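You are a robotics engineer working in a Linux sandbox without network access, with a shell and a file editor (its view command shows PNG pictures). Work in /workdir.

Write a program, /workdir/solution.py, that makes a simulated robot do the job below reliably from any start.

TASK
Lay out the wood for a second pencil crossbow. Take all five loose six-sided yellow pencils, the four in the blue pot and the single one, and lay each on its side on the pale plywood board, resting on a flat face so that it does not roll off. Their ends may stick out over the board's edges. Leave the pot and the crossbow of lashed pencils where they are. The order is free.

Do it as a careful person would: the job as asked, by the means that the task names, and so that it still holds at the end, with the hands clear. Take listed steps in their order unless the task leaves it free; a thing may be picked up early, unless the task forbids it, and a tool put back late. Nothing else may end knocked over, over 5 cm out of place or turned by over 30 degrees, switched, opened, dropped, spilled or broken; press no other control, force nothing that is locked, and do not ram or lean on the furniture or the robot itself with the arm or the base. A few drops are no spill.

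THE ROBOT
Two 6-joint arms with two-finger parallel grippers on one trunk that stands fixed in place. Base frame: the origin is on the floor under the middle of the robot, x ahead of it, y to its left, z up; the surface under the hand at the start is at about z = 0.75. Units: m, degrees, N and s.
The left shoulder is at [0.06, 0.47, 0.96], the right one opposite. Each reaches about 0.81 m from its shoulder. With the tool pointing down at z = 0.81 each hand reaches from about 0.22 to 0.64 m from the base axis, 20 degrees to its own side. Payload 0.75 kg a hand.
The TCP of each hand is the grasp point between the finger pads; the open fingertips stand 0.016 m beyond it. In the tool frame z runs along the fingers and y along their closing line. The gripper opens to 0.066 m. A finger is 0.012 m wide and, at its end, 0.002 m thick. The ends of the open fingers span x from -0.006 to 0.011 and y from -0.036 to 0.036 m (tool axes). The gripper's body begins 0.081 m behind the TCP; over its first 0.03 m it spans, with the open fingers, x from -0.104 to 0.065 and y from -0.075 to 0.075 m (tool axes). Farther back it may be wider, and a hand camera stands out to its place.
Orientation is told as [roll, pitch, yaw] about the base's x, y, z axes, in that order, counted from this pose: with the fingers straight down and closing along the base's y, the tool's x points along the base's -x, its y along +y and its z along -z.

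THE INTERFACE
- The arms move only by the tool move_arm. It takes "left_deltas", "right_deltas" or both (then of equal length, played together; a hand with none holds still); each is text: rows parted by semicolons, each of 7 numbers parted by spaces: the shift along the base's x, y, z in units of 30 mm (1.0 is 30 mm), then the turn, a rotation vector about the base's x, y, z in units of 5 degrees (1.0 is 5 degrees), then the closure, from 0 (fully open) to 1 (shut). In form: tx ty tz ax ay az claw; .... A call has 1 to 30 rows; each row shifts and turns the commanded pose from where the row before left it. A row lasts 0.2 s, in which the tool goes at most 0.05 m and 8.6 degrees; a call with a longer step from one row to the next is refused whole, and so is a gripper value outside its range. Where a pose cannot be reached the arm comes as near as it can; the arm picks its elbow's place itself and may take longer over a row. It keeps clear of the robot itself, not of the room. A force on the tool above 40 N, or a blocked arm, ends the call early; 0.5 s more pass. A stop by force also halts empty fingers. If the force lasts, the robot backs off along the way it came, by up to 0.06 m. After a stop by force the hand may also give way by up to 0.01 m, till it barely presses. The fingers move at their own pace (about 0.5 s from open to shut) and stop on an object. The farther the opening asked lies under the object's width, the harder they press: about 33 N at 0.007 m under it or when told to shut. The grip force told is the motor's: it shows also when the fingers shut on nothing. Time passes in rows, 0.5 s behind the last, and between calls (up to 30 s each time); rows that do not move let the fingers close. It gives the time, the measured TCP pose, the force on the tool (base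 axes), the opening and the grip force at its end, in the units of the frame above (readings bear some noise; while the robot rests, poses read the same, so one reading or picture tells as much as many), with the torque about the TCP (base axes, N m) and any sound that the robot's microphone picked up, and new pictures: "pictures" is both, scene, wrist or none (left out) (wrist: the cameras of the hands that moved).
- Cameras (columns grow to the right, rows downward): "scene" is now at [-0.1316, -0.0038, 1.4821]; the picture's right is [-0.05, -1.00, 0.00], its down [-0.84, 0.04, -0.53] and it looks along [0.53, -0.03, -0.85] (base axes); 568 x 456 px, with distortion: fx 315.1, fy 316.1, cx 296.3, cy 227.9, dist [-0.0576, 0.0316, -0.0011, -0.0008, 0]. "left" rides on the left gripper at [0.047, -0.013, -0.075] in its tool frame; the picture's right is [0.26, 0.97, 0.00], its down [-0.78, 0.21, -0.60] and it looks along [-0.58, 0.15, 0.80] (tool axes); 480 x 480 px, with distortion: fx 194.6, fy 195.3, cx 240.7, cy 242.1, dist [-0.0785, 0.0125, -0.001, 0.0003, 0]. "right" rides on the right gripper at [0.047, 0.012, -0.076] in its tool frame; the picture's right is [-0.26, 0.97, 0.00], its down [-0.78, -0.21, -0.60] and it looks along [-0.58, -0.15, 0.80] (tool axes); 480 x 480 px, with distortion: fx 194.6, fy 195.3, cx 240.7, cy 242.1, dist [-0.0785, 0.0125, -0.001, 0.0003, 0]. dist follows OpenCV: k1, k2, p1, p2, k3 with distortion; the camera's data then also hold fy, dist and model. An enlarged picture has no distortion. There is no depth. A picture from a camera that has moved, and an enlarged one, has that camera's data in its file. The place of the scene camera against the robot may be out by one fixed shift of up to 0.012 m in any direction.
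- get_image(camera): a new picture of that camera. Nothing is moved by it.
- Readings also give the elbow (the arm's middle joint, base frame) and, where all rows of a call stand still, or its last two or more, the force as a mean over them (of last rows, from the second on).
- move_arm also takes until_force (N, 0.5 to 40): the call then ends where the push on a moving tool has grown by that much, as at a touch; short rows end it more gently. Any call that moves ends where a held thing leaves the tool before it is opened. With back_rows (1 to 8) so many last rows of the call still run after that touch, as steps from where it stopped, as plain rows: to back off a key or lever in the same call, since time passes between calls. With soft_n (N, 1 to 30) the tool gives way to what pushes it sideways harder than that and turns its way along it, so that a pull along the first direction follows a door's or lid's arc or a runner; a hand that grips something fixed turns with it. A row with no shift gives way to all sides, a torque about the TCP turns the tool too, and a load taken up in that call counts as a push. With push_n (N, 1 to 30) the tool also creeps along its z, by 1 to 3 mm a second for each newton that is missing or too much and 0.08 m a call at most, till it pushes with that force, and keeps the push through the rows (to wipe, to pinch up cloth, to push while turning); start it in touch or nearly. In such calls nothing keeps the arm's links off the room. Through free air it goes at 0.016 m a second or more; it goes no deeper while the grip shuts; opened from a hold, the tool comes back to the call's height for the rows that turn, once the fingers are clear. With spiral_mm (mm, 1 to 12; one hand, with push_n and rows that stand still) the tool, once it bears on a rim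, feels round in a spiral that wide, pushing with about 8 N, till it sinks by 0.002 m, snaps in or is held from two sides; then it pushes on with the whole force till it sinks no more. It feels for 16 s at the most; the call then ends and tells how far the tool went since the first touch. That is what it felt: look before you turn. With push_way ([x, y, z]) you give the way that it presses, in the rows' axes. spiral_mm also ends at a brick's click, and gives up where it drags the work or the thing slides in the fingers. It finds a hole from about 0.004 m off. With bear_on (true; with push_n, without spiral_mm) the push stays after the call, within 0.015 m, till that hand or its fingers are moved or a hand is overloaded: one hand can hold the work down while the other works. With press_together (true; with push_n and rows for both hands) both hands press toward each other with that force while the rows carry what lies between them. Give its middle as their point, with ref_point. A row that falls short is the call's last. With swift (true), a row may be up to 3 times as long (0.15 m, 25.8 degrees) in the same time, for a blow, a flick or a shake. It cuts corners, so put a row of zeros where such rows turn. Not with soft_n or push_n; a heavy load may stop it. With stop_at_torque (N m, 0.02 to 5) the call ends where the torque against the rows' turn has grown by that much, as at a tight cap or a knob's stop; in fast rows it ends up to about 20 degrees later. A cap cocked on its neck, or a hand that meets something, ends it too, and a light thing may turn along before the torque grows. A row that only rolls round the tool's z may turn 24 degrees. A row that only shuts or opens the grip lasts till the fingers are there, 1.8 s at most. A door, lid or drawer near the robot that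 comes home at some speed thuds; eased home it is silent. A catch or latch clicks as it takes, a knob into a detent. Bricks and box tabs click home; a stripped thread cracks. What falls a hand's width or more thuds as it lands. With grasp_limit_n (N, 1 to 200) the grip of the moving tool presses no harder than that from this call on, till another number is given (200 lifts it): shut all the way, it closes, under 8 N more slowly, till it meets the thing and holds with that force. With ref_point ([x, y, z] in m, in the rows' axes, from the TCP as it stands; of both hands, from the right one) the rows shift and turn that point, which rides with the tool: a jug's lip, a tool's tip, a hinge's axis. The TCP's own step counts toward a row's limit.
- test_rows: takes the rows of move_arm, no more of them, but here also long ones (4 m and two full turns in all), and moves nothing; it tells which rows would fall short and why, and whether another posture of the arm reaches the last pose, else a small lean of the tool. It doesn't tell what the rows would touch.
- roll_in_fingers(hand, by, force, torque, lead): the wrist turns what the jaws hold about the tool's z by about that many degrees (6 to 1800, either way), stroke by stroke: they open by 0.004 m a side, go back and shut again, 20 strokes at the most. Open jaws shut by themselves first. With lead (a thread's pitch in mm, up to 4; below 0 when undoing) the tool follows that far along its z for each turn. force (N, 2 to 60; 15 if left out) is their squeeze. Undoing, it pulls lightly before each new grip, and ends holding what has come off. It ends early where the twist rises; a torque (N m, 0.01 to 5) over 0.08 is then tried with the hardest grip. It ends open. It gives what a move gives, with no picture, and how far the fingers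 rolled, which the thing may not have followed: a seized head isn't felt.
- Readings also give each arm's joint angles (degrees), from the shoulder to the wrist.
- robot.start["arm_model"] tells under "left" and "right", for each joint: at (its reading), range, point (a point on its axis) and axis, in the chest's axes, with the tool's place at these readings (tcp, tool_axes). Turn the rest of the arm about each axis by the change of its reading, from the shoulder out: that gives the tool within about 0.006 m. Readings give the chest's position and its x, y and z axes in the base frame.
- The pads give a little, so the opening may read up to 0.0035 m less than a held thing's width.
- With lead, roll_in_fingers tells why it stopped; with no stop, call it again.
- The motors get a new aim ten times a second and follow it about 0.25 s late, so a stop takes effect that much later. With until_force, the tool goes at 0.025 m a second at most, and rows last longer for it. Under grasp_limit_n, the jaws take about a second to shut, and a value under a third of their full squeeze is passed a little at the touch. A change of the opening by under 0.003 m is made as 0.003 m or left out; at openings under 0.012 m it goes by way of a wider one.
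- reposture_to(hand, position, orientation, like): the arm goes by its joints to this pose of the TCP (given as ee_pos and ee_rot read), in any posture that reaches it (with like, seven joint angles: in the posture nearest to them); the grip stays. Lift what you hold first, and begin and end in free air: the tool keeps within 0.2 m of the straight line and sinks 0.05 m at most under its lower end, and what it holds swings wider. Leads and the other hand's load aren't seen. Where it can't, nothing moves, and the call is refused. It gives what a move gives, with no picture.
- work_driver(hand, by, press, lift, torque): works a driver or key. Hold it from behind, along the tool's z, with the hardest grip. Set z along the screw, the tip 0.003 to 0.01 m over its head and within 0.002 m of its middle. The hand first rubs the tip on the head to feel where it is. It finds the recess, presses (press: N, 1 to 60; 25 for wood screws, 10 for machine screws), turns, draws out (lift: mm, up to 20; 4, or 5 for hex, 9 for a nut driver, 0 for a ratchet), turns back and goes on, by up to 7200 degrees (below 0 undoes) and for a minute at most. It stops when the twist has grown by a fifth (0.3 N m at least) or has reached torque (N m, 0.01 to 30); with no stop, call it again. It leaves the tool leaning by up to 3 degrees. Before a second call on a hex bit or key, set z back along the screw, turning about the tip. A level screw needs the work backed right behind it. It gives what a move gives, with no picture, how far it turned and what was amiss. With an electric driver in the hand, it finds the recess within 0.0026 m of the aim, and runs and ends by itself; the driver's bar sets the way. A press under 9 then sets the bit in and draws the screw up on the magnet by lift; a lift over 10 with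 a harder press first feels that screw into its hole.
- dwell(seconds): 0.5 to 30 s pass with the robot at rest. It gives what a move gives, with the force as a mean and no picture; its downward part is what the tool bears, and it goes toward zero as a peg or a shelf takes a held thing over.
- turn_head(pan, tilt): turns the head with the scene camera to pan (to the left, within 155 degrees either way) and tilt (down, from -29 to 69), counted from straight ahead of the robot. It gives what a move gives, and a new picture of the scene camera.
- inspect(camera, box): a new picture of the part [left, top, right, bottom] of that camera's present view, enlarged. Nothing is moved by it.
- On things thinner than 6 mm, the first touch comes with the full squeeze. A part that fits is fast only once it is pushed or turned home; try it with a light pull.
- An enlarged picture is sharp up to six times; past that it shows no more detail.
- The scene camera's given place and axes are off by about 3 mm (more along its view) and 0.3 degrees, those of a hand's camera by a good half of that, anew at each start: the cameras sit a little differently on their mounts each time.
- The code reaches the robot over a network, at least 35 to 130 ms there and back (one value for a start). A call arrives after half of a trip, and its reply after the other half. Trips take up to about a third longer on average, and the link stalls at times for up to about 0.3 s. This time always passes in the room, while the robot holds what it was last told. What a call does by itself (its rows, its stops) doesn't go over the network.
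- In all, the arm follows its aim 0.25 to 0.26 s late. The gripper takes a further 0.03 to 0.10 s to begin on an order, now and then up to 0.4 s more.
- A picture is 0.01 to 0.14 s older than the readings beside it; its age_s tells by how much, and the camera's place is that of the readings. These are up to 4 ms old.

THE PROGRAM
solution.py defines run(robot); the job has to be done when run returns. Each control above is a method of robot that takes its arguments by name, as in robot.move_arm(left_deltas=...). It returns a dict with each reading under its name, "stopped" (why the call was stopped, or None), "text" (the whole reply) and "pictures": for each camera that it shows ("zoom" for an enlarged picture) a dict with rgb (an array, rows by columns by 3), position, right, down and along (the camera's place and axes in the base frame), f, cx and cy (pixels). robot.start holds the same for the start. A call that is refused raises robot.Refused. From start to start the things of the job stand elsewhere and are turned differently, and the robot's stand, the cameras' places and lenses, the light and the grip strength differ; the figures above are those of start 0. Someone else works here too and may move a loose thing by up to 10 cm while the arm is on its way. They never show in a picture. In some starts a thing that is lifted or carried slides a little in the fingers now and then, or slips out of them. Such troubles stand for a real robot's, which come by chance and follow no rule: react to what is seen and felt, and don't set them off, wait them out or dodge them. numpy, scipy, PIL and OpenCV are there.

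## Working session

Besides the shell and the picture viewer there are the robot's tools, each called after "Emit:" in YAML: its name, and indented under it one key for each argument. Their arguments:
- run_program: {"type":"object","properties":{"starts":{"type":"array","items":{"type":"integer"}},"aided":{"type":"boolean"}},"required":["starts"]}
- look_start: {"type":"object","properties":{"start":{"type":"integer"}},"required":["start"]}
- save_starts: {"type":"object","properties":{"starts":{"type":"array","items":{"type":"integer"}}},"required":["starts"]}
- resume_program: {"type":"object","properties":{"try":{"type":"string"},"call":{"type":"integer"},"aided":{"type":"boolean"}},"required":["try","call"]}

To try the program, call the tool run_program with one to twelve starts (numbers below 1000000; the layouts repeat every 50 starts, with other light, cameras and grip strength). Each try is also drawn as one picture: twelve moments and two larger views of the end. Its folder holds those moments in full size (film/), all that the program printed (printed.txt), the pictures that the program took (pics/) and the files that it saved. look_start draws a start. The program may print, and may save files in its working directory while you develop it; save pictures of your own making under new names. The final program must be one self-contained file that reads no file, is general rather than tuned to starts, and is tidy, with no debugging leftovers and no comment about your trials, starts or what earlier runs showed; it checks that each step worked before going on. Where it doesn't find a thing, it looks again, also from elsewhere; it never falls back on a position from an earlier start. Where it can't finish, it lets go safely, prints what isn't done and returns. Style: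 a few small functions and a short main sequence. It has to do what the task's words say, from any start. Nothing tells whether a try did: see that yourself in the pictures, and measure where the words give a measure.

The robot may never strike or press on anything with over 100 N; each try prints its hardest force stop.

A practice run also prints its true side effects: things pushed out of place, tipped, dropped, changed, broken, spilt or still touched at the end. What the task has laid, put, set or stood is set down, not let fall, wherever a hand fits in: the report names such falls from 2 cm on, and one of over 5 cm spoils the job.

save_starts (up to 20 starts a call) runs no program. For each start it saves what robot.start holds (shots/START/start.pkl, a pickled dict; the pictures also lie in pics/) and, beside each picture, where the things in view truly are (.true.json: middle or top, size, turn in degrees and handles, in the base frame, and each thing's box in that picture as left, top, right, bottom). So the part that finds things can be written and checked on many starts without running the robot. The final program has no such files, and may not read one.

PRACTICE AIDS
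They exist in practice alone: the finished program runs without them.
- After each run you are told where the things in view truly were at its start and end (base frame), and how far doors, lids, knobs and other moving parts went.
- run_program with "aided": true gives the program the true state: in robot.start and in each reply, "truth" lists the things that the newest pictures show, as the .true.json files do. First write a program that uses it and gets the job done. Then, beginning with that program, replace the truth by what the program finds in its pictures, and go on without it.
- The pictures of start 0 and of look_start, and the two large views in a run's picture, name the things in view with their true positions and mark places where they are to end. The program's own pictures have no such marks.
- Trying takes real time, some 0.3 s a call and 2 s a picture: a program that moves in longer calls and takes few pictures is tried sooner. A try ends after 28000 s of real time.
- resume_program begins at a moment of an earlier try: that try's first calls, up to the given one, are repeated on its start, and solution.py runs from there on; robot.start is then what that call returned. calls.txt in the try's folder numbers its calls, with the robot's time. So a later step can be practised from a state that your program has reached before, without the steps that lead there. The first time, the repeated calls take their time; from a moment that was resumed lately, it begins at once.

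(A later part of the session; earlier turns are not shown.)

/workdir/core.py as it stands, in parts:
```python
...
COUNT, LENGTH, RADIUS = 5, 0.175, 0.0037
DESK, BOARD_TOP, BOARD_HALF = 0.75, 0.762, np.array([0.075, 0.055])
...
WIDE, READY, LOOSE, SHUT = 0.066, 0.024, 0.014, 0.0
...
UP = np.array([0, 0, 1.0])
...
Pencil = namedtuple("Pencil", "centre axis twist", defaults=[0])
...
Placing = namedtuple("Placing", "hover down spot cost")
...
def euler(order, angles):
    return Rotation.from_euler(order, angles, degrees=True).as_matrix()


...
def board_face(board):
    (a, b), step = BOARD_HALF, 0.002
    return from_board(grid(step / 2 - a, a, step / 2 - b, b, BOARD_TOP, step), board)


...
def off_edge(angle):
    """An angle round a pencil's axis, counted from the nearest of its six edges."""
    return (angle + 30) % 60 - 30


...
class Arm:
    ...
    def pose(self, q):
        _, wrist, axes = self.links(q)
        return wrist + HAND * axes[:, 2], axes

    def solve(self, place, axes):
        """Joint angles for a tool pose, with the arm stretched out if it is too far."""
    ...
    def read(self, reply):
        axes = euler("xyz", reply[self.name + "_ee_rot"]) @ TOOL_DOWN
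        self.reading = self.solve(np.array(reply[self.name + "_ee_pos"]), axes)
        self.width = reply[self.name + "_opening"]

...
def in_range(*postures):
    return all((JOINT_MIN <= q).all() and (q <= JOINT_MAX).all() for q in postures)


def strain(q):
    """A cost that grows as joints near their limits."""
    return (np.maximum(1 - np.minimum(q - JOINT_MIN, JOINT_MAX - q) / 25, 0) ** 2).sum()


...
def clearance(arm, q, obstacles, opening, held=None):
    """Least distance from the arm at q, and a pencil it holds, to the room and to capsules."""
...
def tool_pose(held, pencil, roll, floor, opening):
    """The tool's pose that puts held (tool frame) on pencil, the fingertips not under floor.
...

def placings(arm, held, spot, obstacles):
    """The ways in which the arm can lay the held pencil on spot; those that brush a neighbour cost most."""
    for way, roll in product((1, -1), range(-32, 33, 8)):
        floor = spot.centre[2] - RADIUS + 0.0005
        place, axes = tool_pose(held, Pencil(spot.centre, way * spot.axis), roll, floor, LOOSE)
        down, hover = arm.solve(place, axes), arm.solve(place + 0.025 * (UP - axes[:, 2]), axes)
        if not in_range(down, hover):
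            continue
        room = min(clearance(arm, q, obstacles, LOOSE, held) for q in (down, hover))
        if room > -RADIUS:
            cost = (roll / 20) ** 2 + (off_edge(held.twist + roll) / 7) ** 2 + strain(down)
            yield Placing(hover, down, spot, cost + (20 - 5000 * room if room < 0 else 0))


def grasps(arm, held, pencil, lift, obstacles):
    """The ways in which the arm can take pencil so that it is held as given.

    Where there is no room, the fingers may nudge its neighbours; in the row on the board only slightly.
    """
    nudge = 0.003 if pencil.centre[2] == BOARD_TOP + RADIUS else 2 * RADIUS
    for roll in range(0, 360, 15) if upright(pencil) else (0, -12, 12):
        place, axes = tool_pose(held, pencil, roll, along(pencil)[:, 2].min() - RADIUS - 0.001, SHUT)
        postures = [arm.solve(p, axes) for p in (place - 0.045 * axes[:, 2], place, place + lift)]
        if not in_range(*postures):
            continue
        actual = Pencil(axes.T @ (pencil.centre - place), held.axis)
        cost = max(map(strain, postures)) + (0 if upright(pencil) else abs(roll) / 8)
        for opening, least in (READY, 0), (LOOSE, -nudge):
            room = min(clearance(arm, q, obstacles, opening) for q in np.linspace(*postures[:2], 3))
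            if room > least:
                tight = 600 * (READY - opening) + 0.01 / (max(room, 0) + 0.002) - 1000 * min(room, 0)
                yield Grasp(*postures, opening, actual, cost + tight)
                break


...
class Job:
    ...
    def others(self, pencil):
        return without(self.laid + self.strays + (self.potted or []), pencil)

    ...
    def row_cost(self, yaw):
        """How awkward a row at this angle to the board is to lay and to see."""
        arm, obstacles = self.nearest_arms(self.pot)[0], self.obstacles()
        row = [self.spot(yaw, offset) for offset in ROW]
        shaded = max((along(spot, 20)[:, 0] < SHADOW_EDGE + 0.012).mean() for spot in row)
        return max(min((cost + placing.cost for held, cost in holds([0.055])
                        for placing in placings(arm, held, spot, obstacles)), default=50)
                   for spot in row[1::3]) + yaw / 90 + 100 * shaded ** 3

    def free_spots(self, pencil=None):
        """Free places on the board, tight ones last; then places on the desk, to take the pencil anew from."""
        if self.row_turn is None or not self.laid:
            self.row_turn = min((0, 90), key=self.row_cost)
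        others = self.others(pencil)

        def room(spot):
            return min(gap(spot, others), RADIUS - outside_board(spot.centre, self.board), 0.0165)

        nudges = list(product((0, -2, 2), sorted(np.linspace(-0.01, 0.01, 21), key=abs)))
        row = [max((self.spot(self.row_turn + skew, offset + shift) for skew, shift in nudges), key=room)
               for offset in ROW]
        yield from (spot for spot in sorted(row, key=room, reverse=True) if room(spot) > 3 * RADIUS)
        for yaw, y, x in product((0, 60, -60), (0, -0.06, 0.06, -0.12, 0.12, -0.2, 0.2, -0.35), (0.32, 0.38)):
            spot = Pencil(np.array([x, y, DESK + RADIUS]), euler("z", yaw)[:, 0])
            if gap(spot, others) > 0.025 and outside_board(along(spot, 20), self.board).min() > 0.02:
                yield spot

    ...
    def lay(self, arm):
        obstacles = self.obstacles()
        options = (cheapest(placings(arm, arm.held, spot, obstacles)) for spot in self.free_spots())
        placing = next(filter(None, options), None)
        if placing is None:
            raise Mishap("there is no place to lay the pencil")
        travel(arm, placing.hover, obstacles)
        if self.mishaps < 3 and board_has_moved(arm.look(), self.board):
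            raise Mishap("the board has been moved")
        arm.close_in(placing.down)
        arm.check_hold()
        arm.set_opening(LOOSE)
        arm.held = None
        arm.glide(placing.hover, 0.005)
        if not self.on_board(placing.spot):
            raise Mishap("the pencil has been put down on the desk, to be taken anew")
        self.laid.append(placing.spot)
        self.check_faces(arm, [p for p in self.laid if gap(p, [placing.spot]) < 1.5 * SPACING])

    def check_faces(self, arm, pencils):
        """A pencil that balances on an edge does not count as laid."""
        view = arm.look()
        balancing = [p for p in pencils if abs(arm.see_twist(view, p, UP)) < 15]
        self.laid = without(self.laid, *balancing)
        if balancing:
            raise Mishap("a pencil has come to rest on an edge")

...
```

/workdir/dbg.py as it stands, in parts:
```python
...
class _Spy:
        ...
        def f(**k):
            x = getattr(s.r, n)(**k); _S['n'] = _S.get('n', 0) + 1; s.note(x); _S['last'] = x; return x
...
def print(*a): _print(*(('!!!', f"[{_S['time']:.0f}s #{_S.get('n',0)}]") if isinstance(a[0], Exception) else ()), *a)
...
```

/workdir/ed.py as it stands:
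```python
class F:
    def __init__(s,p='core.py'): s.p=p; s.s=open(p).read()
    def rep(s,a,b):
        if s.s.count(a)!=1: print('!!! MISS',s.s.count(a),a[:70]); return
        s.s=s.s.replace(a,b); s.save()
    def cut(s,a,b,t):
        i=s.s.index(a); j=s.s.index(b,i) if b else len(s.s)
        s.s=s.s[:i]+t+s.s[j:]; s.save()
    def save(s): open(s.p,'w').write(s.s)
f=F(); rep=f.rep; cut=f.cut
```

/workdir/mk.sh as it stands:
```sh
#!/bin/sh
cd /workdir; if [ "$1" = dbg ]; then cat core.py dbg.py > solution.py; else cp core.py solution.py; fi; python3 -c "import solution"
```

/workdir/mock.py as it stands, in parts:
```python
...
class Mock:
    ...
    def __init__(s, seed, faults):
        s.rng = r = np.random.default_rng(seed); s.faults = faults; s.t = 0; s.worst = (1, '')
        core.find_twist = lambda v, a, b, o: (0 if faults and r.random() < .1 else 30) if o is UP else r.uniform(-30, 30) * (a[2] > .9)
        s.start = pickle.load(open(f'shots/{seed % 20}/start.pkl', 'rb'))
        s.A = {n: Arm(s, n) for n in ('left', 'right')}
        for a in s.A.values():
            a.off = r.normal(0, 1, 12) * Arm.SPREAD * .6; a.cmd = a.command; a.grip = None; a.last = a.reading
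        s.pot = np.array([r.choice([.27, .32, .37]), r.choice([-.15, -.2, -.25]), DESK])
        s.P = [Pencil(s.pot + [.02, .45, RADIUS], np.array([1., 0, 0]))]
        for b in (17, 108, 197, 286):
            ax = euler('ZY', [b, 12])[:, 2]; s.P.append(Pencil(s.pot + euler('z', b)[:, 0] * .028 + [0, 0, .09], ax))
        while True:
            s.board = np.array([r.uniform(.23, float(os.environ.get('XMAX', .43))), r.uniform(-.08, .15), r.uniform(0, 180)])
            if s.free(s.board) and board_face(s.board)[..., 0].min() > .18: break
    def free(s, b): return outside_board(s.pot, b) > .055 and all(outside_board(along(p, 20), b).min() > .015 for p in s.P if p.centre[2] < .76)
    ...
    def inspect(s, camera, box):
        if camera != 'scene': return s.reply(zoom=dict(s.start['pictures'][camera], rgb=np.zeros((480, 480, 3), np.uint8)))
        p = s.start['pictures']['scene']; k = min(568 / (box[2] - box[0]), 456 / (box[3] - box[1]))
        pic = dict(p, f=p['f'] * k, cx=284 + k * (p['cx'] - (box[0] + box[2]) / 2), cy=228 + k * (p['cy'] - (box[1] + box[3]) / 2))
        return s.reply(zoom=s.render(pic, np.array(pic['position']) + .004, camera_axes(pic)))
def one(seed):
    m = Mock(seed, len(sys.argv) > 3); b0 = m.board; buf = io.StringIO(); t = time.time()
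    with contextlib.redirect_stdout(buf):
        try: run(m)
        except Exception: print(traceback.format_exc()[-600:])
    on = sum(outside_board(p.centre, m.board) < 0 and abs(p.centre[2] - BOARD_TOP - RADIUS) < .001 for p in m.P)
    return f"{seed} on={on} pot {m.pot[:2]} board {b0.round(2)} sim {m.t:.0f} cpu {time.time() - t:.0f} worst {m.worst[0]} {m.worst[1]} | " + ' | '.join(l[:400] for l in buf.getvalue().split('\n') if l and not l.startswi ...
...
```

```bash
cd /workdir && python3 - <<'E'
from ed import *
rep('''        for yaw, y, x in product((0, 60, -60), (0, -0.06, 0.06, -0.12, 0.12, -0.2, 0.2, -0.35), (0.32, 0.38)):
            spot = Pencil(np.array([x, y, DESK + RADIUS]), euler("z", yaw)[:, 0])
''','''        for yaw, y, dx in product((0, 60, -60), (0, -0.06, 0.06, -0.12, 0.12, -0.2, 0.2, -0.35), (0, 0.06)):
            spot = Pencil(np.array([max(self.pot[0] - 0.06, 0.32) + dx, y, DESK + RADIUS]), euler("z", yaw)[:, 0])
''')
m=F('mock.py')
m.rep("        s.P = [Pencil(s.pot + [.02","        if os.environ.get('WIDE'): s.pot = np.array([r.choice([.27, .37, .42, .47]), r.choice([-.05, -.1, -.3]), DESK])\n        s.P = [Pencil(s.pot + [.02")
m.rep("r.uniform(-.08, .15), r.uniform(0, 180)])","s.pot[1] + r.uniform(.12, .34), r.uniform(0, 180)])")
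m.rep("and board_face(s.board)[..., 0].min() > .18: break","and board_face(s.board)[..., 0].min() > .18 and s.board[0] > s.pot[0] - .11: break")
E
WIDE=1 XMAX=.46 NOISE=.002 timeout 570 python3 mock.py 100 136 | cut -c1-260
```

```text
100 on=5 pot [ 0.37 -0.3 ] board [ 0.39 -0.09 70.16] sim 563 cpu 18 worst 0.0032 right@427 | 
101 on=5 pot [ 0.47 -0.3 ] board [  0.38  -0.08 174.57] sim 549 cpu 18 worst -0.0012 left@215 | 
102 on=5 pot [ 0.42 -0.1 ] board [  0.34   0.14 175.88] sim 508 cpu 16 worst 0.0035 right@332 | 
103 on=5 pot [ 0.27 -0.05] board [ 0.37  0.14 46.2 ] sim 486 cpu 16 worst 0.0033 right@431 | 
104 on=5 pot [ 0.27 -0.1 ] board [  0.27   0.12 128.52] sim 491 cpu 16 worst 0.0027 right@250 | 
105 on=5 pot [ 0.37 -0.05] board [ 0.4   0.15 67.84] sim 526 cpu 15 worst 0.0002 right@355 | 
106 on=5 pot [ 0.27 -0.1 ] board [ 0.43  0.05 70.38] sim 501 cpu 17 worst 0.0033 right@264 | 
107 on=5 pot [ 0.47 -0.3 ] board [ 0.43 -0.16 52.47] sim 544 cpu 19 worst -0.0286 right@11 | 
108 on=5 pot [ 0.27 -0.1 ] board [ 0.43  0.14 53.35] sim 503 cpu 14 worst 0.0031 right@253 | 
109 on=5 pot [ 0.37 -0.3 ] board [ 0.39 -0.   57.85] sim 569 cpu 16 worst 0.0033 right@432 | 
110 on=5 pot [ 0.27 -0.1 ] board [  0.36   0.19 129.16] sim 484 cpu 14 worst 0.0034 right@244 | 
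111 on=5 pot [ 0.42 -0.3 ] board [ 0.33  0.01 32.35] sim 538 cpu 17 worst 0.0019 right@351 | 
112 on=5 pot [ 0.42 -0.05] board [ 0.34  0.18 85.44] sim 522 cpu 15 worst 0.0035 right@325 | 
113 on=5 pot [ 0.27 -0.05] board [ 0.34  0.21 90.41] sim 496 cpu 14 worst 0.0027 left@257 | 
114 on=5 pot [ 0.37 -0.05] board [ 0.35  0.07 15.07] sim 551 cpu 16 worst -0.0022 right@432 | 
115 on=5 pot [ 0.37 -0.05] board [ 0.44  0.13 93.7 ] sim 526 cpu 17 worst -0.0024 right@480 | 
116 on=5 pot [ 0.42 -0.05] board [  0.41   0.18 165.42] sim 548 cpu 14 worst 0.0036 right@413 | 
117 on=5 pot [ 0.42 -0.1 ] board [0.41 0.11 4.61] sim 535 cpu 14 worst -0.0013 right@493 | 
118 on=5 pot [ 0.42 -0.05] board [ 0.35  0.22 27.86] sim 533 cpu 14 worst 0.0023 right@284 | 
119 on=5 pot [ 0.27 -0.3 ] board [  0.39  -0.08 175.05] sim 497 cpu 15 worst 0.0033 right@380 | 
120 on=5 pot [ 0.37 -0.1 ] board [ 0.32  0.19 66.73] sim 518 cpu 15 worst 0.0033 right@322 | 
121 on=5 pot [ 0.42 -0.1 ] board [ 0.38  0.16 13.28] sim 513 cpu 15 worst 0.0032 right@396 | 
122 on=5 pot [ 0.42 -0.05] board [ 0.43  0.19 64.03] sim 559 cpu 15 worst 0.0033 right@422 | 
123 on=5 pot [ 0.37 -0.05] board [  0.34   0.23 165.35] sim 529 cpu 17 worst 0.0034 left@398 | 
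124 on=5 pot [ 0.47 -0.1 ] board [  0.46   0.06 178.76] sim 524 cpu 17 worst -0.0088 left@206 | 
125 on=5 pot [ 0.47 -0.05] board [  0.41   0.17 153.99] sim 558 cpu 15 worst -0.0076 left@207 | 
126 on=5 pot [ 0.47 -0.1 ] board [ 0.44  0.19 40.68] sim 522 cpu 14 worst -0.0012 left@201 | 
127 on=5 pot [ 0.27 -0.3 ] board [ 0.42 -0.13 95.83] sim 481 cpu 16 worst -0.0336 right@11 | 
128 on=5 pot [ 0.47 -0.05] board [ 0.36  0.12 67.74] sim 548 cpu 15 worst -0.0047 left@205 | 
129 on=5 pot [ 0.27 -0.3 ] board [ 0.24  0.03 85.52] sim 490 cpu 15 worst 0.0013 right@452 | 
130 on=5 pot [ 0.47 -0.05] board [ 0.39  0.26 99.12] sim 551 cpu 16 worst -0.0012 left@199 | 
131 on=5 pot [ 0.47 -0.1 ] board [  0.42   0.16 140.59] sim 518 cpu 14 worst -0.0012 left@207 | 
132 on=5 pot [ 0.37 -0.1 ] board [ 0.35  0.08 38.49] sim 540 cpu 17 worst 0.0035 right@406 | 
133 on=5 pot [ 0.47 -0.3 ] board [ 0.42  0.01 51.74] sim 507 cpu 16 worst -0.0012 left@227 | 
134 on=5 pot [ 0.42 -0.1 ] board [  0.44   0.14 104.34] sim 519 cpu 15 worst 0.0038 left@196 | 
135 on=5 pot [ 0.42 -0.3 ] board [ 0.46 -0.04 55.91] sim 544 cpu 17 worst 0.0038 left@209 | 
```

```bash
cd /workdir && cat > x6.py <<'E'
import os,sys; os.environ.update(WIDE='1',XMAX='.46',NOISE='.002')
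import mock, inspect, numpy as np
from core import *
c0=mock.clearance
def c(a,q,obs,w,g):
    r=c0(a,q,obs,w,g)
    if r<0: print(round(r,4),a.name,'room only',round(c0(a,q,[],w,g),4),'no held',round(c0(a,q,obs,w,None),4),a.pose(q)[0],[f.function for f in inspect.stack()[4:8]],file=sys.stderr)
    return r
mock.clearance=c
for s in (114,115,117): print(mock.one(s))
E
timeout 500 python3 x6.py 2>&1 | cut -c1-200 | awk '!s[$1]++' | head -30
```

```text
-0.0002 right room only -0.0002 no held -0.0002 [0.287 0.046 0.812] ['follow', 'glide', 'close_in', 'lay']
-0.002 right room only -0.002 no held -0.002 [0.289 0.045 0.804] ['follow', 'glide', 'close_in', 'lay']
-0.0018 right room only -0.0018 no held -0.0018 [0.292 0.044 0.797] ['follow', 'glide', 'close_in', 'lay']
-0.0003 right room only -0.0003 no held -0.0003 [0.293 0.043 0.791] ['follow', 'glide', 'lay', 'lay_next']
-0.0016 right room only -0.0016 no held -0.0016 [0.292 0.044 0.795] ['follow', 'glide', 'lay', 'lay_next']
-0.0022 right room only -0.0022 no held -0.0022 [0.291 0.044 0.8  ] ['follow', 'glide', 'lay', 'lay_next']
-0.0021 right room only -0.0021 no held -0.0021 [0.289 0.045 0.804] ['follow', 'glide', 'lay', 'lay_next']
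-0.0012 right room only -0.0012 no held -0.0012 [0.288 0.045 0.809] ['follow', 'glide', 'lay', 'lay_next']
-0.0007 right room only 0.0264 no held -0.0007 [0.395 0.07  0.788] ['follow', 'glide', 'close_in', 'lay']
-0.0015 right room only 0.0238 no held -0.0015 [0.396 0.07  0.785] ['follow', 'glide', 'close_in', 'lay']
-0.0024 right room only 0.0186 no held -0.0024 [0.397 0.07  0.78 ] ['follow', 'glide', 'close_in', 'lay']
-0.0017 right room only 0.0211 no held -0.0017 [0.396 0.07  0.784] ['follow', 'glide', 'lay', 'lay_next']
-0.0005 right room only 0.0258 no held -0.0005 [0.395 0.07  0.789] ['follow', 'glide', 'lay', 'lay_next']
-0.0011 right room only 0.0518 no held -0.0011 [0.374 0.04  0.814] ['follow', 'glide', 'close_in', 'lay']
-0.0001 right room only 0.0389 no held -0.0001 [0.374 0.043 0.801] ['follow', 'glide', 'close_in', 'lay']
-0.0013 right room only 0.0461 no held -0.0013 [0.374 0.041 0.808] ['follow', 'glide', 'lay', 'lay_next']
-0.0004 right room only 0.0554 no held -0.0004 [0.374 0.039 0.818] ['follow', 'glide', 'lay', 'lay_next']
114 on=5 pot [ 0.37 -0.05] board [ 0.35  0.07 15.07] sim 551 cpu 18 worst -0.0022 right@432 | 
115 on=5 pot [ 0.37 -0.05] board [ 0.44  0.13 93.7 ] sim 526 cpu 18 worst -0.0024 right@480 | 
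117 on=5 pot [ 0.42 -0.1 ] board [0.41 0.11 4.61] sim 535 cpu 15 worst -0.0013 right@493 | 
```

```bash
cd /workdir && python3 - <<'E'
from ed import *
cut('''def placings(''','''def grasps(''','''def placings(arm, held, spot, obstacles):
    """The ways in which the arm can lay the held pencil on spot; those that brush a lying one cost most."""
    def room(things, *postures):
        return min(clearance(arm, q, things, LOOSE, held) for q in postures)

    tall = [(foot, top, radius) for foot, top, radius in obstacles if top[2] > BOARD_TOP + 0.03]
    floor = spot.centre[2] - RADIUS + 0.0005
    for way, roll in product((1, -1), range(-32, 33, 8)):
        place, axes = tool_pose(held, Pencil(spot.centre, way * spot.axis), roll, floor, LOOSE)
        down, hover = arm.solve(place, axes), arm.solve(place + 0.025 * (UP - axes[:, 2]), axes)
        brush = max(-room(obstacles, down, hover), 0) if in_range(down, hover) else np.inf
        if not brush or brush < RADIUS and room(tall, down, hover) > 0:
            cost = (roll / 20) ** 2 + (off_edge(held.twist + roll) / 7) ** 2 + strain(down)
            yield Placing(hover, down, spot, cost + 20 * (brush > 0) + 5000 * brush)


''')
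E
timeout 200 python3 x6.py 2>&1 | cut -c1-200 | awk '!s[$1]++' | head -30; XMAX=.27 NOISE=.003 timeout 400 python3 mock.py 140 164 | cut -c1-230
```

```text
-0.0002 right room only -0.0002 no held -0.0002 [0.287 0.046 0.812] ['follow', 'glide', 'close_in', 'lay']
-0.002 right room only -0.002 no held -0.002 [0.289 0.045 0.804] ['follow', 'glide', 'close_in', 'lay']
-0.0018 right room only -0.0018 no held -0.0018 [0.292 0.044 0.797] ['follow', 'glide', 'close_in', 'lay']
-0.0003 right room only -0.0003 no held -0.0003 [0.293 0.043 0.791] ['follow', 'glide', 'lay', 'lay_next']
-0.0016 right room only -0.0016 no held -0.0016 [0.292 0.044 0.795] ['follow', 'glide', 'lay', 'lay_next']
-0.0022 right room only -0.0022 no held -0.0022 [0.291 0.044 0.8  ] ['follow', 'glide', 'lay', 'lay_next']
-0.0021 right room only -0.0021 no held -0.0021 [0.289 0.045 0.804] ['follow', 'glide', 'lay', 'lay_next']
-0.0012 right room only -0.0012 no held -0.0012 [0.288 0.045 0.809] ['follow', 'glide', 'lay', 'lay_next']
-0.0011 right room only 0.0518 no held -0.0011 [0.374 0.04  0.814] ['follow', 'glide', 'close_in', 'lay']
-0.0001 right room only 0.0389 no held -0.0001 [0.374 0.043 0.801] ['follow', 'glide', 'close_in', 'lay']
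-0.0007 right room only 0.0414 no held -0.0007 [0.374 0.042 0.804] ['follow', 'glide', 'lay', 'lay_next']
-0.0013 right room only 0.0461 no held -0.0013 [0.374 0.041 0.808] ['follow', 'glide', 'lay', 'lay_next']
-0.0004 right room only 0.0554 no held -0.0004 [0.374 0.039 0.818] ['follow', 'glide', 'lay', 'lay_next']
114 on=5 pot [ 0.37 -0.05] board [ 0.35  0.07 15.07] sim 551 cpu 19 worst -0.0022 right@432 | 
115 on=5 pot [ 0.37 -0.05] board [ 0.44  0.13 93.7 ] sim 532 cpu 19 worst 0.0025 left@279 | 
117 on=5 pot [ 0.42 -0.1 ] board [0.41 0.11 4.61] sim 535 cpu 17 worst -0.0013 right@493 | 
140 on=5 pot [ 0.32 -0.15] board [  0.26   0.12 115.2 ] sim 539 cpu 20 worst 0.0033 right@474 | 
141 on=5 pot [ 0.27 -0.25] board [0.26 0.06 3.65] sim 503 cpu 17 worst 0.0005 right@268 | 
142 on=5 pot [ 0.32 -0.25] board [ 0.27  0.06 95.65] sim 582 cpu 18 worst 0.003 right@512 | 
143 on=5 pot [ 0.32 -0.15] board [ 0.25  0.18 75.72] sim 588 cpu 17 worst 0.0021 right@299 | 
144 on=5 pot [ 0.27 -0.2 ] board [ 0.26  0.09 86.73] sim 513 cpu 17 worst 0.0033 right@318 | 
145 on=5 pot [ 0.27 -0.25] board [  0.26   0.06 174.58] sim 501 cpu 18 worst 0.0032 right@249 | 
146 on=5 pot [ 0.27 -0.2 ] board [ 0.24 -0.05 85.37] sim 516 cpu 21 worst 0.0013 right@475 | 
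147 on=5 pot [ 0.27 -0.2 ] board [ 0.24 -0.03 88.65] sim 508 cpu 21 worst -0.0287 right@11 | 
148 on=5 pot [ 0.37 -0.2 ] board [ 0.27 -0.06 52.4 ] sim 524 cpu 19 worst 0.0008 right@484 | 
149 on=5 pot [ 0.27 -0.25] board [ 0.26 -0.12 82.98] sim 486 cpu 19 worst 0.0017 left@202 | 
150 on=5 pot [ 0.32 -0.15] board [ 0.26  0.05 78.77] sim 531 cpu 19 worst 0.0007 right@489 | 
151 on=5 pot [ 0.37 -0.15] board [  0.27   0.11 123.32] sim 564 cpu 18 worst 0.0035 right@435 | 
152 on=5 pot [ 0.37 -0.25] board [ 0.27 -0.12 78.94] sim 546 cpu 19 worst 0.0033 right@328 | 
153 on=5 pot [ 0.27 -0.25] board [ 0.26 -0.06  9.03] sim 492 cpu 18 worst 0.0033 right@378 | 
154 on=5 pot [ 0.37 -0.25] board [ 0.26  0.   65.19] sim 518 cpu 19 worst 0.0033 right@322 | 
155 on=5 pot [ 0.32 -0.25] board [ 0.27  0.08 95.4 ] sim 576 cpu 19 worst 0.0033 right@505 | 
156 on=5 pot [ 0.27 -0.25] board [  0.27   0.01 120.97] sim 545 cpu 18 worst 0.0033 right@409 | 
157 on=5 pot [ 0.32 -0.15] board [  0.26   0.18 106.9 ] sim 599 cpu 21 worst 0.0035 right@393 | 
158 on=5 pot [ 0.32 -0.2 ] board [  0.27   0.08 119.44] sim 618 cpu 21 worst 0.0034 right@549 | 
159 on=5 pot [ 0.32 -0.15] board [ 0.27  0.04 85.24] sim 527 cpu 17 worst 0.0032 right@472 | 
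160 on=5 pot [ 0.32 -0.25] board [  0.27   0.05 178.03] sim 606 cpu 20 worst 0.0032 right@285 | 
161 on=5 pot [ 0.37 -0.2 ] board [ 0.26 -0.01 66.5 ] sim 532 cpu 19 worst 0.0037 right@471 | 
162 on=5 pot [ 0.37 -0.25] board [ 0.27 -0.1  94.73] sim 517 cpu 20 worst 0.0034 right@461 | 
163 on=5 pot [ 0.37 -0.25] board [ 0.26  0.06 81.97] sim 525 cpu 19 worst 0.0019 left@206 | 
```

```bash
cd /workdir && python3 - <<'E'
from ed import *
rep('''    def room(things, *postures):
        return min(clearance(arm, q, things, LOOSE, held) for q in postures)
''','''    def room(things, low, high):
        return min(clearance(arm, q, things, LOOSE, held) for q in np.linspace(low, high, 3))
''')
E
cp core.py core_v6.py
(cat core.py dbg.py; echo "ROW = np.array([-0.033, -0.0125, 0.0125, 0.033, 0])") > solution.py; timeout 200 python3 mock.py 0 2
```

```text
0 on=5 pot [ 0.27 -0.2 ] board [  0.31   0.14 176.55] sim 498 cpu 17 worst 0.0033 right@300 | 
1 on=5 pot [ 0.37 -0.25] board [ 0.37 -0.01 49.84] sim 528 cpu 18 worst 0.0033 right@342 | 
```

Emit:
run_program:
  starts: [52022,302,1128]
  aided: true

```text
start 52022: the program ran to its end; ended at 522 s after 227 calls; force stops 0; side effects: none; picture: runs/019_start52022/film.png
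truly, at the start (base frame, m): yellow pencil middle [0.278, -0.277, 0.84], turned -90.0 degrees; plywood board middle [0.306, 0.02, 0.756], turned 33.0 degrees; yellow pencil middle [0.297, -0.242, 0.84], turned -90.0 degrees; yellow pencil middle [0.261, -0.223, 0.84], turned -90.0 degrees; yellow pencil middle [0.243, -0.258, 0.84], turned -90.0 degrees; yellow pencil middle [0.29, 0.2, 0.754], turned -90.0 degrees; rubber band middle [0.458, 0.059, 0.751]; knotted rubber band middle [0.474, -0.344, 0.751]; knotted rubber band middle [0.467, -0.405, 0.751]; pencil pot middle [0.27, -0.25, 0.8], turned -90.0 degrees; white plastic dart middle [0.563, -0.37, 0.751], turned -90.0 degrees; pen barrel middle [0.599, -0.368, 0.754], turned 93.0 degrees; rubber band middle [0.632, 0.05, 0.751]; lamp head middle [0.678, -0.356, 1.219], turned to 0.0 degrees (shut -50.0, open 25.0); spare plastic dart middle [0.468, 0.283, 0.756], turned -88.0 degrees; spare plastic dart middle [0.498, 0.274, 0.756], turned -90.0 degrees
truly, at the end (base frame, m): yellow pencil middle [0.312, 0.008, 0.765], turned -58.0 degrees; plywood board middle [0.308, 0.017, 0.756], turned 32.0 degrees; yellow pencil middle [0.322, -0.006, 0.765], turned 121.0 degrees; yellow pencil middle [0.303, 0.031, 0.765], turned 123.0 degrees; yellow pencil middle [0.328, -0.018, 0.765], turned -60.0 degrees; yellow pencil middle [0.29, 0.043, 0.766], turned -58.0 degrees; pencil pot middle [0.27, -0.249, 0.8], turned -90.0 degrees; knotted rubber band middle [0.467, -0.405, 0.751]; spare plastic dart middle [0.468, 0.283, 0.756], turned -88.0 degrees; spare plastic dart middle [0.483, 0.283, 0.756], turned -89.0 degrees; lamp head middle [0.678, -0.356, 1.219], turned to 0.0 degrees (shut -50.0, open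 25.0); red dart tray middle [0.49, 0.28, 0.758], turned -90.0 degrees; white plastic dart middle [0.563, -0.37, 0.751], turned -90.0 degrees; spare plastic dart middle [0.498, 0.274, 0.756], turned -90.0 degrees; spare plastic dart middle [0.512, 0.281, 0.756], turned -91.0 degrees; clothes peg lever middle [0.514, -0.678, 0.759], turned to -0.0 degrees (shut 0.0, open 19.0)
truly, parts that move: lamp head turns from -50 (shut) to 25 (open) degrees: 0 at the start, 0 to 0 on the way, 0 at the end; red target paddle turns from 0 (shut) to 92 (open) degrees: -0 at the start, -0 to -0 on the way, -0 at the end; blue target paddle turns from 0 (shut) to 92 (open) degrees: -0 at the start, -0 to -0 on the way, -0 at the end; clothes peg lever turns from 0 (shut) to 19 (open) degrees: -0 at the start, -0 to -0 on the way, -0 at the end
All five pencils lie on the board.
real 517 sim 522.2

start 302: the program ran to its end; ended at 599 s after 231 calls; force stops 0; side effects: none; picture: runs/019_start302/film.png
truly, at the start (base frame, m): yellow pencil middle [0.328, -0.227, 0.84], turned -90.0 degrees; plywood board middle [0.31, 0.022, 0.756], turned 54.0 degrees; yellow pencil middle [0.347, -0.192, 0.84], turned -90.0 degrees; yellow pencil middle [0.311, -0.173, 0.84], turned -90.0 degrees; yellow pencil middle [0.293, -0.208, 0.84], turned -90.0 degrees; yellow pencil middle [0.34, 0.25, 0.754], turned -90.0 degrees; pencil pot middle [0.32, -0.2, 0.8], turned -90.0 degrees; rubber band middle [0.509, 0.109, 0.751]; knotted rubber band middle [0.524, -0.294, 0.751]; knotted rubber band middle [0.517, -0.355, 0.751]; white plastic dart middle [0.613, -0.32, 0.751], turned -90.0 degrees; pen barrel middle [0.649, -0.318, 0.754], turned 93.0 degrees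; spare plastic dart middle [0.518, 0.333, 0.756], turned -88.0 degrees; spare plastic dart middle [0.533, 0.333, 0.756], turned -89.0 degrees; spare plastic dart middle [0.548, 0.324, 0.756], turned -90.0 degrees; red dart tray middle [0.54, 0.33, 0.758], turned -90.0 degrees
truly, at the end (base frame, m): yellow pencil middle [0.3, 0.029, 0.765], turned -35.0 degrees; plywood board middle [0.312, 0.021, 0.756], turned 54.0 degrees; yellow pencil middle [0.319, 0.016, 0.765], turned -35.0 degrees; yellow pencil middle [0.345, -0.002, 0.765], turned -37.0 degrees; yellow pencil middle [0.335, 0.003, 0.765], turned -37.0 degrees; yellow pencil middle [0.285, 0.038, 0.766], turned -36.0 degrees; pencil pot middle [0.32, -0.2, 0.8], turned -90.0 degrees; knotted rubber band middle [0.517, -0.355, 0.751]; pencil crossbow middle [0.318, -0.765, 0.76], turned -90.0 degrees; spare plastic dart middle [0.518, 0.333, 0.756], turned -88.0 degrees; spare plastic dart middle [0.533, 0.333, 0.756], turned -89.0 degrees; red dart tray middle [0.54, 0.33, 0.758], turned -90.0 degrees; knotted rubber band middle [0.524, -0.294, 0.751]; spare plastic dart middle [0.548, 0.324, 0.756], turned -90.0 degrees; clothes peg lever middle [0.564, -0.628, 0.759], turned to -0.0 degrees (shut 0.0, open 19.0); spare plastic dart middle [0.562, 0.331, 0.756], turned -91.0 degrees
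truly, parts that move: red target paddle turns from 0 (shut) to 92 (open) degrees: -0 at the start, -0 to -0 on the way, -0 at the end; clothes peg lever turns from 0 (shut) to 19 (open) degrees: -0 at the start, -0 to -0 on the way, -0 at the end; clothes peg lever turns from 0 (shut) to 19 (open) degrees: -0 at the start, -0 to -0 on the way, -0 at the end; clothes peg lever turns from 0 (shut) to 19 (open) degrees: -0 at the start, -0 to -0 on the way, -0 at the end; blue target paddle turns from 0 (shut) to 92 (open) degrees: -0 at the start, -0 to -0 on the way, -0 at the end
All five pencils lie on the board.
real 567 sim 598.8

start 1128: the program ran to its end; ended at 1190 s after 513 calls; force stops 0; side effects: none; picture: runs/019_start1128/film.png
truly, at the start (base frame, m): yellow pencil middle [0.278, -0.277, 0.84], turned -90.0 degrees; plywood board middle [0.249, -0.02, 0.756], turned 88.0 degrees; yellow pencil middle [0.297, -0.242, 0.84], turned -90.0 degrees; yellow pencil middle [0.261, -0.223, 0.84], turned -90.0 degrees; yellow pencil middle [0.243, -0.258, 0.84], turned -90.0 degrees; yellow pencil middle [0.29, 0.2, 0.754], turned -90.0 degrees; pencil pot middle [0.27, -0.25, 0.8], turned -90.0 degrees; rubber band middle [0.458, 0.059, 0.751]; knotted rubber band middle [0.474, -0.344, 0.751]; knotted rubber band middle [0.467, -0.405, 0.751]; white plastic dart middle [0.563, -0.37, 0.751], turned -90.0 degrees; spare plastic dart middle [0.468, 0.283, 0.756], turned -88.0 degrees; rubber band middle [0.632, 0.05, 0.751]; pen barrel middle [0.599, -0.368, 0.754], turned 93.0 degrees; spare plastic dart middle [0.498, 0.274, 0.756], turned -90.0 degrees; spare plastic dart middle [0.483, 0.283, 0.756], turned -89.0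 degrees
truly, at the end (base frame, m): yellow pencil middle [0.257, -0.022, 0.765], turned -4.0 degrees; plywood board middle [0.247, -0.02, 0.756], turned 88.0 degrees; yellow pencil middle [0.235, -0.019, 0.765], turned -2.0 degrees; yellow pencil middle [0.308, 0.117, 0.753], turned -90.0 degrees; yellow pencil middle [0.216, -0.018, 0.765], turned -2.0 degrees; yellow pencil middle [0.282, -0.021, 0.766], turned -2.0 degrees; pencil pot middle [0.269, -0.251, 0.8], turned -90.0 degrees; knotted rubber band middle [0.467, -0.405, 0.751]; knotted rubber band middle [0.474, -0.344, 0.751]; spare plastic dart middle [0.468, 0.283, 0.756], turned -88.0 degrees; spare plastic dart middle [0.483, 0.283, 0.756], turned -89.0 degrees; red dart tray middle [0.49, 0.28, 0.758], turned -90.0 degrees; spare plastic dart middle [0.498, 0.274, 0.756], turned -90.0 degrees; spare plastic dart middle [0.512, 0.281, 0.756], turned -91.0 degrees; white plastic dart middle [0.563, -0.37, 0.751], turned -90.0 degrees; lamp head middle [0.678, -0.356, 1.219], turned to 0.0 degrees (shut -50.0, open 25.0)
truly, parts that move: red target paddle turns from 0 (shut) to 92 (open) degrees: -0 at the start, -0 to -0 on the way, -0 at the end; clothes peg lever turns from 0 (shut) to 19 (open) degrees: -0 at the start, -0 to -0 on the way, -0 at the end; lamp head turns from -50 (shut) to 25 (open) degrees: 0 at the start, 0 to 0 on the way, 0 at the end; blue target paddle turns from 0 (shut) to 92 (open) degrees: -0 at the start, -0 to -0 on the way, -0 at the end
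!!! [487s #203] the pencil has been put down on the desk, to be taken anew
!!! [577s #242] the pencil has been put down on the desk, to be taken anew
!!! [668s #284] the pencil has been put down on the desk, to be taken anew
!!! [754s #320] the pencil has been put down on the desk, to be taken anew
!!! [834s #358] the pencil has been put down on the desk, to be taken anew
!!! [913s #393] the pencil has been put down on the desk, to be taken anew
!!! [995s #429] the pencil has been put down on the desk, to be taken anew
!!! [1092s #472] the pencil has been put down on the desk, to be taken anew
!!! [1178s #508] the pencil has been put down on the desk, to be taken anew
Not done: 4 of the five pencils have been laid on the board.
real 1134 sim 1189.7
```

```bash
cd /workdir && for r in 1128 302 52022; do grep survey runs/019_start$r/log.txt | sed 's/\[ 0.[23][0-9]* -0.2[0-9 ]*\]//; s/pot err.*laid/laid/' | sed -n '4,6p' | cut -c1-220; done; python3 - <<'E'
from ed import *
rep('''if room(spot) > 3 * RADIUS)''','''if room(spot) > least)''')
rep('''        others = self.others(pencil)

        def room''','''        others, least = self.others(pencil), max(3 - 0.15 * self.mishaps, 2.3) * RADIUS

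        def room''')
rep('brush < RADIUS and room','brush < 2 * RADIUS and room')
rep('SHADOW_EDGE + 0.012).mean()','SHADOW_EDGE + 0.02).mean()')
E
cat > x7.py <<'E'
import os,sys; os.environ.update(XMAX='.43',NOISE='.002')
import mock, core, numpy as np
core.ROW=np.array([-0.036, -0.012, 0.012, 0.036, 0])
from multiprocessing import Pool
for r in Pool(2).imap(mock.one, range(200,220)): print(r.replace('the pencil has been put down on the desk, to be taken anew','desk'),flush=True)
E
timeout 550 python3 x7.py | cut -c1-260
```

```text
[389s #156] survey [ 0.26  -0.019 87.991]  board err [13.2 -0.1] -0.0 laid [(-1.0, -33.0, 0), (-3.0, -8.0, -2), (-0.0, 14.0, 0)]
[451s #187] survey [ 0.26  -0.019 88.195]  board err [13.1  0.8] 0.2 laid [(-1.0, -33.0, 0), (-3.0, -8.0, -2), (-0.0, 14.0, 0), (1.0, 33.0, 0)]
[520s #216] survey [ 0.26  -0.019 88.136]  board err [13.1  0.8] 0.1 laid [(-1.0, -33.0, 0), (-3.0, -8.0, -2), (-0.0, 14.0, 0), (1.0, 33.0, 0)]
[434s #162] survey [ 0.312  0.02  54.399]  board err [ 0.6 -1.5] 0.4 laid [(-1.0, 33.0, 0), (0.0, 15.0, 1), (1.0, -8.0, 0)]
[510s #194] survey [ 0.313  0.02  54.447]  board err [ 0.9 -1.2] 0.4 laid [(-1.0, 33.0, 0), (0.0, 15.0, 1), (1.0, -8.0, 0), (-0.0, -30.0, 0)]
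[587s #228] survey [ 0.313  0.02  54.509]  board err [ 0.8 -1.2] 0.5 laid [(-1.0, 33.0, 0), (0.0, 15.0, 1), (1.0, -8.0, 0), (0.0, -29.0, -2), (1.0, -39.0, -2)]
[395s #161] survey [  0.306   0.014 211.723] [ 0.27  -0.255] board err [-1.4 -3.8] -0.3 laid [(1.0, -31.0, 0), (-4.0, -14.0, 1), (0.0, 10.0, 1)]
[456s #193] survey [  0.307   0.013 211.8  ] [ 0.27  -0.254] board err [-1.1 -3.7] -0.2 laid [(1.0, -31.0, 0), (-4.0, -14.0, 1), (0.0, 10.0, 1), (-1.0, 27.0, -1)]
[517s #225] survey [  0.307   0.013 211.841] [ 0.27  -0.255] board err [-1.2 -3.6] -0.2 laid [(1.0, -31.0, 0), (-4.0, -14.0, 1), (1.0, 10.0, 1), (-1.0, 27.0, -1), (1.0, 40.0, -2)]
200 on=5 pot [ 0.37 -0.2 ] board [0.28 0.08 6.2 ] sim 519 cpu 19 worst 0.0035 right@329 | 
201 on=5 pot [ 0.37 -0.15] board [  0.34   0.17 139.57] sim 529 cpu 18 worst 0.0035 right@401 | 
202 on=5 pot [ 0.37 -0.15] board [ 0.34  0.03 97.69] sim 557 cpu 20 worst 0.0034 right@418 | 
203 on=5 pot [ 0.27 -0.15] board [  0.31   0.02 176.85] sim 515 cpu 19 worst 0.0035 right@456 | 
204 on=5 pot [ 0.37 -0.2 ] board [  0.4    0.01 122.43] sim 530 cpu 20 worst 0.0033 right@416 | 
205 on=5 pot [ 0.37 -0.25] board [  0.43  -0.03 170.16] sim 627 cpu 23 worst -0.0026 right@436 | MOCK relay | desk
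206 on=5 pot [ 0.37 -0.25] board [  0.41  -0.03 123.77] sim 527 cpu 19 worst 0.0035 right@460 | 
207 on=5 pot [ 0.37 -0.2 ] board [ 0.32  0.13 25.43] sim 523 cpu 17 worst -0.0301 right@11 | 
208 on=5 pot [ 0.27 -0.25] board [ 0.4   0.03 15.49] sim 493 cpu 18 worst 0.0033 right@312 | 
209 on=5 pot [ 0.27 -0.25] board [  0.37   0.07 110.5 ] sim 501 cpu 18 worst 0.003 right@379 | 
210 on=5 pot [ 0.27 -0.25] board [  0.4    0.08 161.66] sim 493 cpu 18 worst 0.0031 right@375 | 
211 on=5 pot [ 0.32 -0.2 ] board [ 0.42  0.13 23.97] sim 566 cpu 18 worst 0.0029 right@418 | 
212 on=5 pot [ 0.37 -0.15] board [ 0.29  0.13 43.88] sim 537 cpu 19 worst 0.0035 right@473 | 
213 on=5 pot [ 0.37 -0.25] board [  0.27   0.04 112.13] sim 537 cpu 18 worst 0.0037 right@413 | 
214 on=5 pot [ 0.27 -0.15] board [  0.42   0.15 161.41] sim 519 cpu 17 worst 0.0035 right@392 | 
215 on=5 pot [ 0.32 -0.2 ] board [  0.34  -0.03 161.44] sim 568 cpu 20 worst 0.0034 right@417 | 
216 on=5 pot [ 0.27 -0.2 ] board [ 0.26 -0.04  3.14] sim 611 cpu 23 worst 0.0037 right@394 | MOCK relay | desk
217 on=5 pot [ 0.27 -0.15] board [ 0.35  0.11 56.67] sim 512 cpu 18 worst 0.0033 right@385 | 
218 on=5 pot [ 0.27 -0.15] board [ 0.26  0.04 85.86] sim 514 cpu 19 worst -0.0 right@277 | 
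219 on=5 pot [ 0.37 -0.25] board [  0.28  -0.11 119.  ] sim 521 cpu 20 worst 0.0036 right@460 | 
```

```bash
cd /workdir && for r in runs/01[2459]_*; do grep -m1 "board err" $r/log.txt | sed 's/.*survey//; s/potted.*//' | tr -s ' ' | sed "s|^|${r#runs/} |"; done | sort -k3 -n | head -30; grep -h -A2 calib runs/017_start{678,1128}/log.txt | cut -c1-140
```

```text
019_start1128  [ 0.262 -0.02 88.051] [ 0.281 -0.25 ] board err [12.5 0.1] 0.1 pot err [10.6 0.1] 
014_start416  [ 0.302 0.111 -46.017] [ 0.318 -0.201] board err [ 2. -0.8] -0.0 pot err [-1.7 -0.9] 
015_start558  [ 0.302 -0.005 191.349] [ 0.32 -0.151] board err [0.7 0.8] 0.3 pot err [ 0.1 -0.7] 
019_start52022  [ 0.305 0.016 212.544] [ 0.266 -0.254] board err [-1.1 -4.2] -0.5 pot err [-3.7 -4. ] 
014_start102  [ 0.31 0.021 54.364] [ 0.318 -0.202] board err [ 0.4 -1.2] 0.4 pot err [-1.7 -1.9] 
019_start302  [ 0.31 0.021 54.304] [ 0.319 -0.201] board err [ 0.5 -1. ] 0.3 pot err [-1.5 -1.3] 
014_start204  [ 0.32 0.125 -36.415] [ 0.371 -0.203] board err [ 2.5 -2.6] 0.6 pot err [ 1.3 -3.3] 
014_start310  [ 0.332 -0.064 -58.813] [ 0.27 -0.253] board err [ 2.6 -3.6] 0.2 pot err [ 0.5 -2.9] 
015_start310  [ 0.332 -0.063 -58.779] [ 0.271 -0.252] board err [ 2.8 -3. ] 0.2 pot err [ 1.4 -2.2] 
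014_start153  [ 0.345 -0.011 -58.19 ] [ 0.272 -0.2 ] board err [1.5 1.4] 0.8 pot err [1.7 0. ] 
015_start505  [ 0.368 0.064 75.332] [ 0.307 -0.247] board err [-9.7 2.6] 0.3 pot err [-12.5 2.9] 
015_start611  [ 0.389 -0.03 61.547] [ 0.275 -0.2 ] board err [7.5 0.7] 0.5 pot err [5.4 0.2] 
015_start663  [ 0.39 0.118 44.605] [ 0.367 -0.198] board err [-0.4 1. ] -0.4 pot err [-3.2 2.1] 
015_start257  [ 0.418 0.031 -24.387] [ 0.365 -0.25 ] board err [-1.7 -1.2] -0.4 pot err [-5.2 -0.3] 
014_start257  [ 0.419 0.031 155.657] [ 0.365 -0.25 ] board err [-1.1 -1.1] -0.3 pot err [-4.8 -0.3] 
[146s #44] calib 
   left [-0.3   0.03 -0.56  0.34 -2.01 -0.87] [ 2.  -0.4 -2.8] [ 0.09 -0.07  0.  ] 
   right [ 0.55  0.4  -0.75 -1.25 -3.24  1.9 ] [-0.1 -0.5 -2.5] [ 0.07 -0.05  0.01] [ 9.3 -4.9 -4.2] [-0.29 -0.13  0.32] cpu 2.4
--
[141s #43] calib 
   left [-0.45  0.06 -0.56  0.37 -1.99 -1.23] [-4.3  1.6  0.1] [-0.2  -0.09 -0.  ] 
   right [ 0.48  0.36 -0.73 -1.23 -3.34  1.72] [ 0.2  0.  -1. ] [ 0.06 -0.06  0.  ] [ 8.6 -6.9 -4.9] [-0.09 -0.1   0.19] cpu 2.5grep: runs/012_start12/log.txt: No such file or directory
```

```bash
cd /workdir && cp core.py core_v6.py && ./mk.sh && (python3 -m pyflakes core.py 2>&1 | head); awk 'length>118{print FILENAME": "FNR": "length}' core.py; python3 - <<'E'
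import re
s=open('core.py').read()
for n in set(re.findall(r'def (\w+)',s))|set(re.findall(r'\b[A-Z][A-Z_]{2,}\b',s)):
    if len(re.findall(r'\b'+n+r'\b',s))<2: print('unused',n)
E
NOISE=.002 timeout 570 python3 mock.py 300 314 f | sed 's/the \(left\|right\) arm stopped: MOCK//g; s/MOCK //g; s/a pencil has come to rest on an edge/edge/g; s/the pencil has been put down on the desk, to be taken anew/desk/g; s/the board has been moved/ALARM/g; s/board moved [0-9]*/bm/g' | cut -c1-420
```

```text
python3.13: No module named pyflakes
unused MORPH_OPEN
unused CHAIN_APPROX_NONE
unused XYX
unused RETR_EXTERNAL
unused MORPH_ELLIPSE
unused ZYZ
300 on=5 pot [ 0.37 -0.15] board [  0.3    0.17 160.31] sim 2412 cpu 105 worst -0.0004 right@1123 | bm | bm | the views of the board do not agree | bm | ALARM | bm | bm | ALARM |  slip | relay | desk | bm | high release 0.013523512554246553 | relay | edge | bm | ALARM |  slip |  slip | the pencil is not in front of the fingers | bm | desk | bm | high release 0.013544136894347303 | relay | edge | bm | bm | ALARM |  sl
301 on=1 pot [ 0.27 -0.25] board [ 0.35  0.03 87.96] sim 1509 cpu 69 worst 0.0033 right@337 | bm | ALARM |  slip | edge |  slip | bm | relay | desk | bm | ALARM | relay | desk | relay | desk | relay | desk | relay | desk | relay | desk | relay | desk | relay | desk | relay | desk | Not done: 0 of the five pencils have been laid on the board.
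302 on=5 pot [ 0.32 -0.2 ] board [0.36 0.08 7.93] sim 1018 cpu 36 worst 0.0035 right@845 | bm | the views of the board do not agree | bm | ALARM |  slip | edge | bm | bm | ALARM | edge
303 on=5 pot [ 0.37 -0.2 ] board [0.26 0.06 1.25] sim 1040 cpu 37 worst 0.0034 right@704 | edge | bm | edge | edge | bm | ALARM |  slip | edge | bm | high release 0.013461498353604218 | relay | bm | ALARM
304 on=5 pot [ 0.32 -0.2 ] board [ 0.27 -0.   84.27] sim 1484 cpu 50 worst 0.0031 right@1316 | bm | ALARM | bm | ALARM |  slip | bm | edge | bm | bm | ALARM | bm | bm | bm | the pencil is no longer where it was seen | bm | ALARM | edge | edge
305 on=5 pot [ 0.27 -0.15] board [ 0.39  0.08 78.71] sim 774 cpu 27 worst 0.0017 left@670 | edge | bm | the pencil is no longer where it was seen | edge
306 on=2 pot [ 0.32 -0.15] board [  0.34   0.05 173.44] sim 990 cpu 38 worst 0.0018 left@973 | bm | ALARM | edge | edge | bm | ALARM |  slip | bm |  slip | relay | desk | relay | desk | bm | relay | desk | relay | desk | Not done: 0 of the five pencils have been laid on the board.
307 on=5 pot [ 0.37 -0.15] board [ 0.3   0.18 85.48] sim 1739 cpu 67 worst -0.0288 right@11 |  slip |  slip | bm | ALARM |  slip | bm |  slip | the left arm did not arrive | the pencil is not in front of the fingers | edge | bm | the pencil is not in front of the fingers | edge | bm | the pencil is no longer where it was seen | bm | ALARM | edge | edge
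308 on=2 pot [ 0.37 -0.2 ] board [ 0.34  0.12 60.2 ] sim 1908 cpu 82 worst -0.0037 right@836 | bm | bm | the views of the board do not agree | bm | the views of the board do not agree | bm | ALARM |  slip |  slip |  slip | the pencil is no longer where it was seen | the pencil is no longer where it was seen | the pencil is no longer where it was seen | the pencil is no longer where it was seen | edge | bm | high rele
309 on=5 pot [ 0.27 -0.25] board [ 0.41  0.05 16.41] sim 688 cpu 26 worst -0.0201 right@644 |  slip | bm | ALARM |  slip |  slip
310 on=5 pot [ 0.37 -0.25] board [ 0.32  0.02 47.85] sim 635 cpu 23 worst 0.0022 right@579 |  slip |  slip
311 on=5 pot [ 0.27 -0.15] board [  0.37   0.06 158.35] sim 1023 cpu 37 worst 0.002 right@807 |  slip | bm | ALARM |  slip | high release 0.012813165865852238 |  slip | edge |  slip | bm | bm
312 on=5 pot [ 0.32 -0.2 ] board [ 0.36 -0.04 64.06] sim 1505 cpu 52 worst -0.0005 right@948 | bm | ALARM |  slip | bm | ALARM |  slip | the right arm did not arrive | edge |  slip | relay | desk | bm | bm | ALARM | bm | bm | the left hand does not hold a pencil | bm
313 on=5 pot [ 0.32 -0.2 ] board [  0.4    0.02 162.25] sim 1575 cpu 56 worst 0.0018 right@1288 | bm | ALARM | bm | bm | bm | the pencil is no longer where it was seen | bm |  slip |  slip | bm | relay | desk | edge | bm | ALARM | edge
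```

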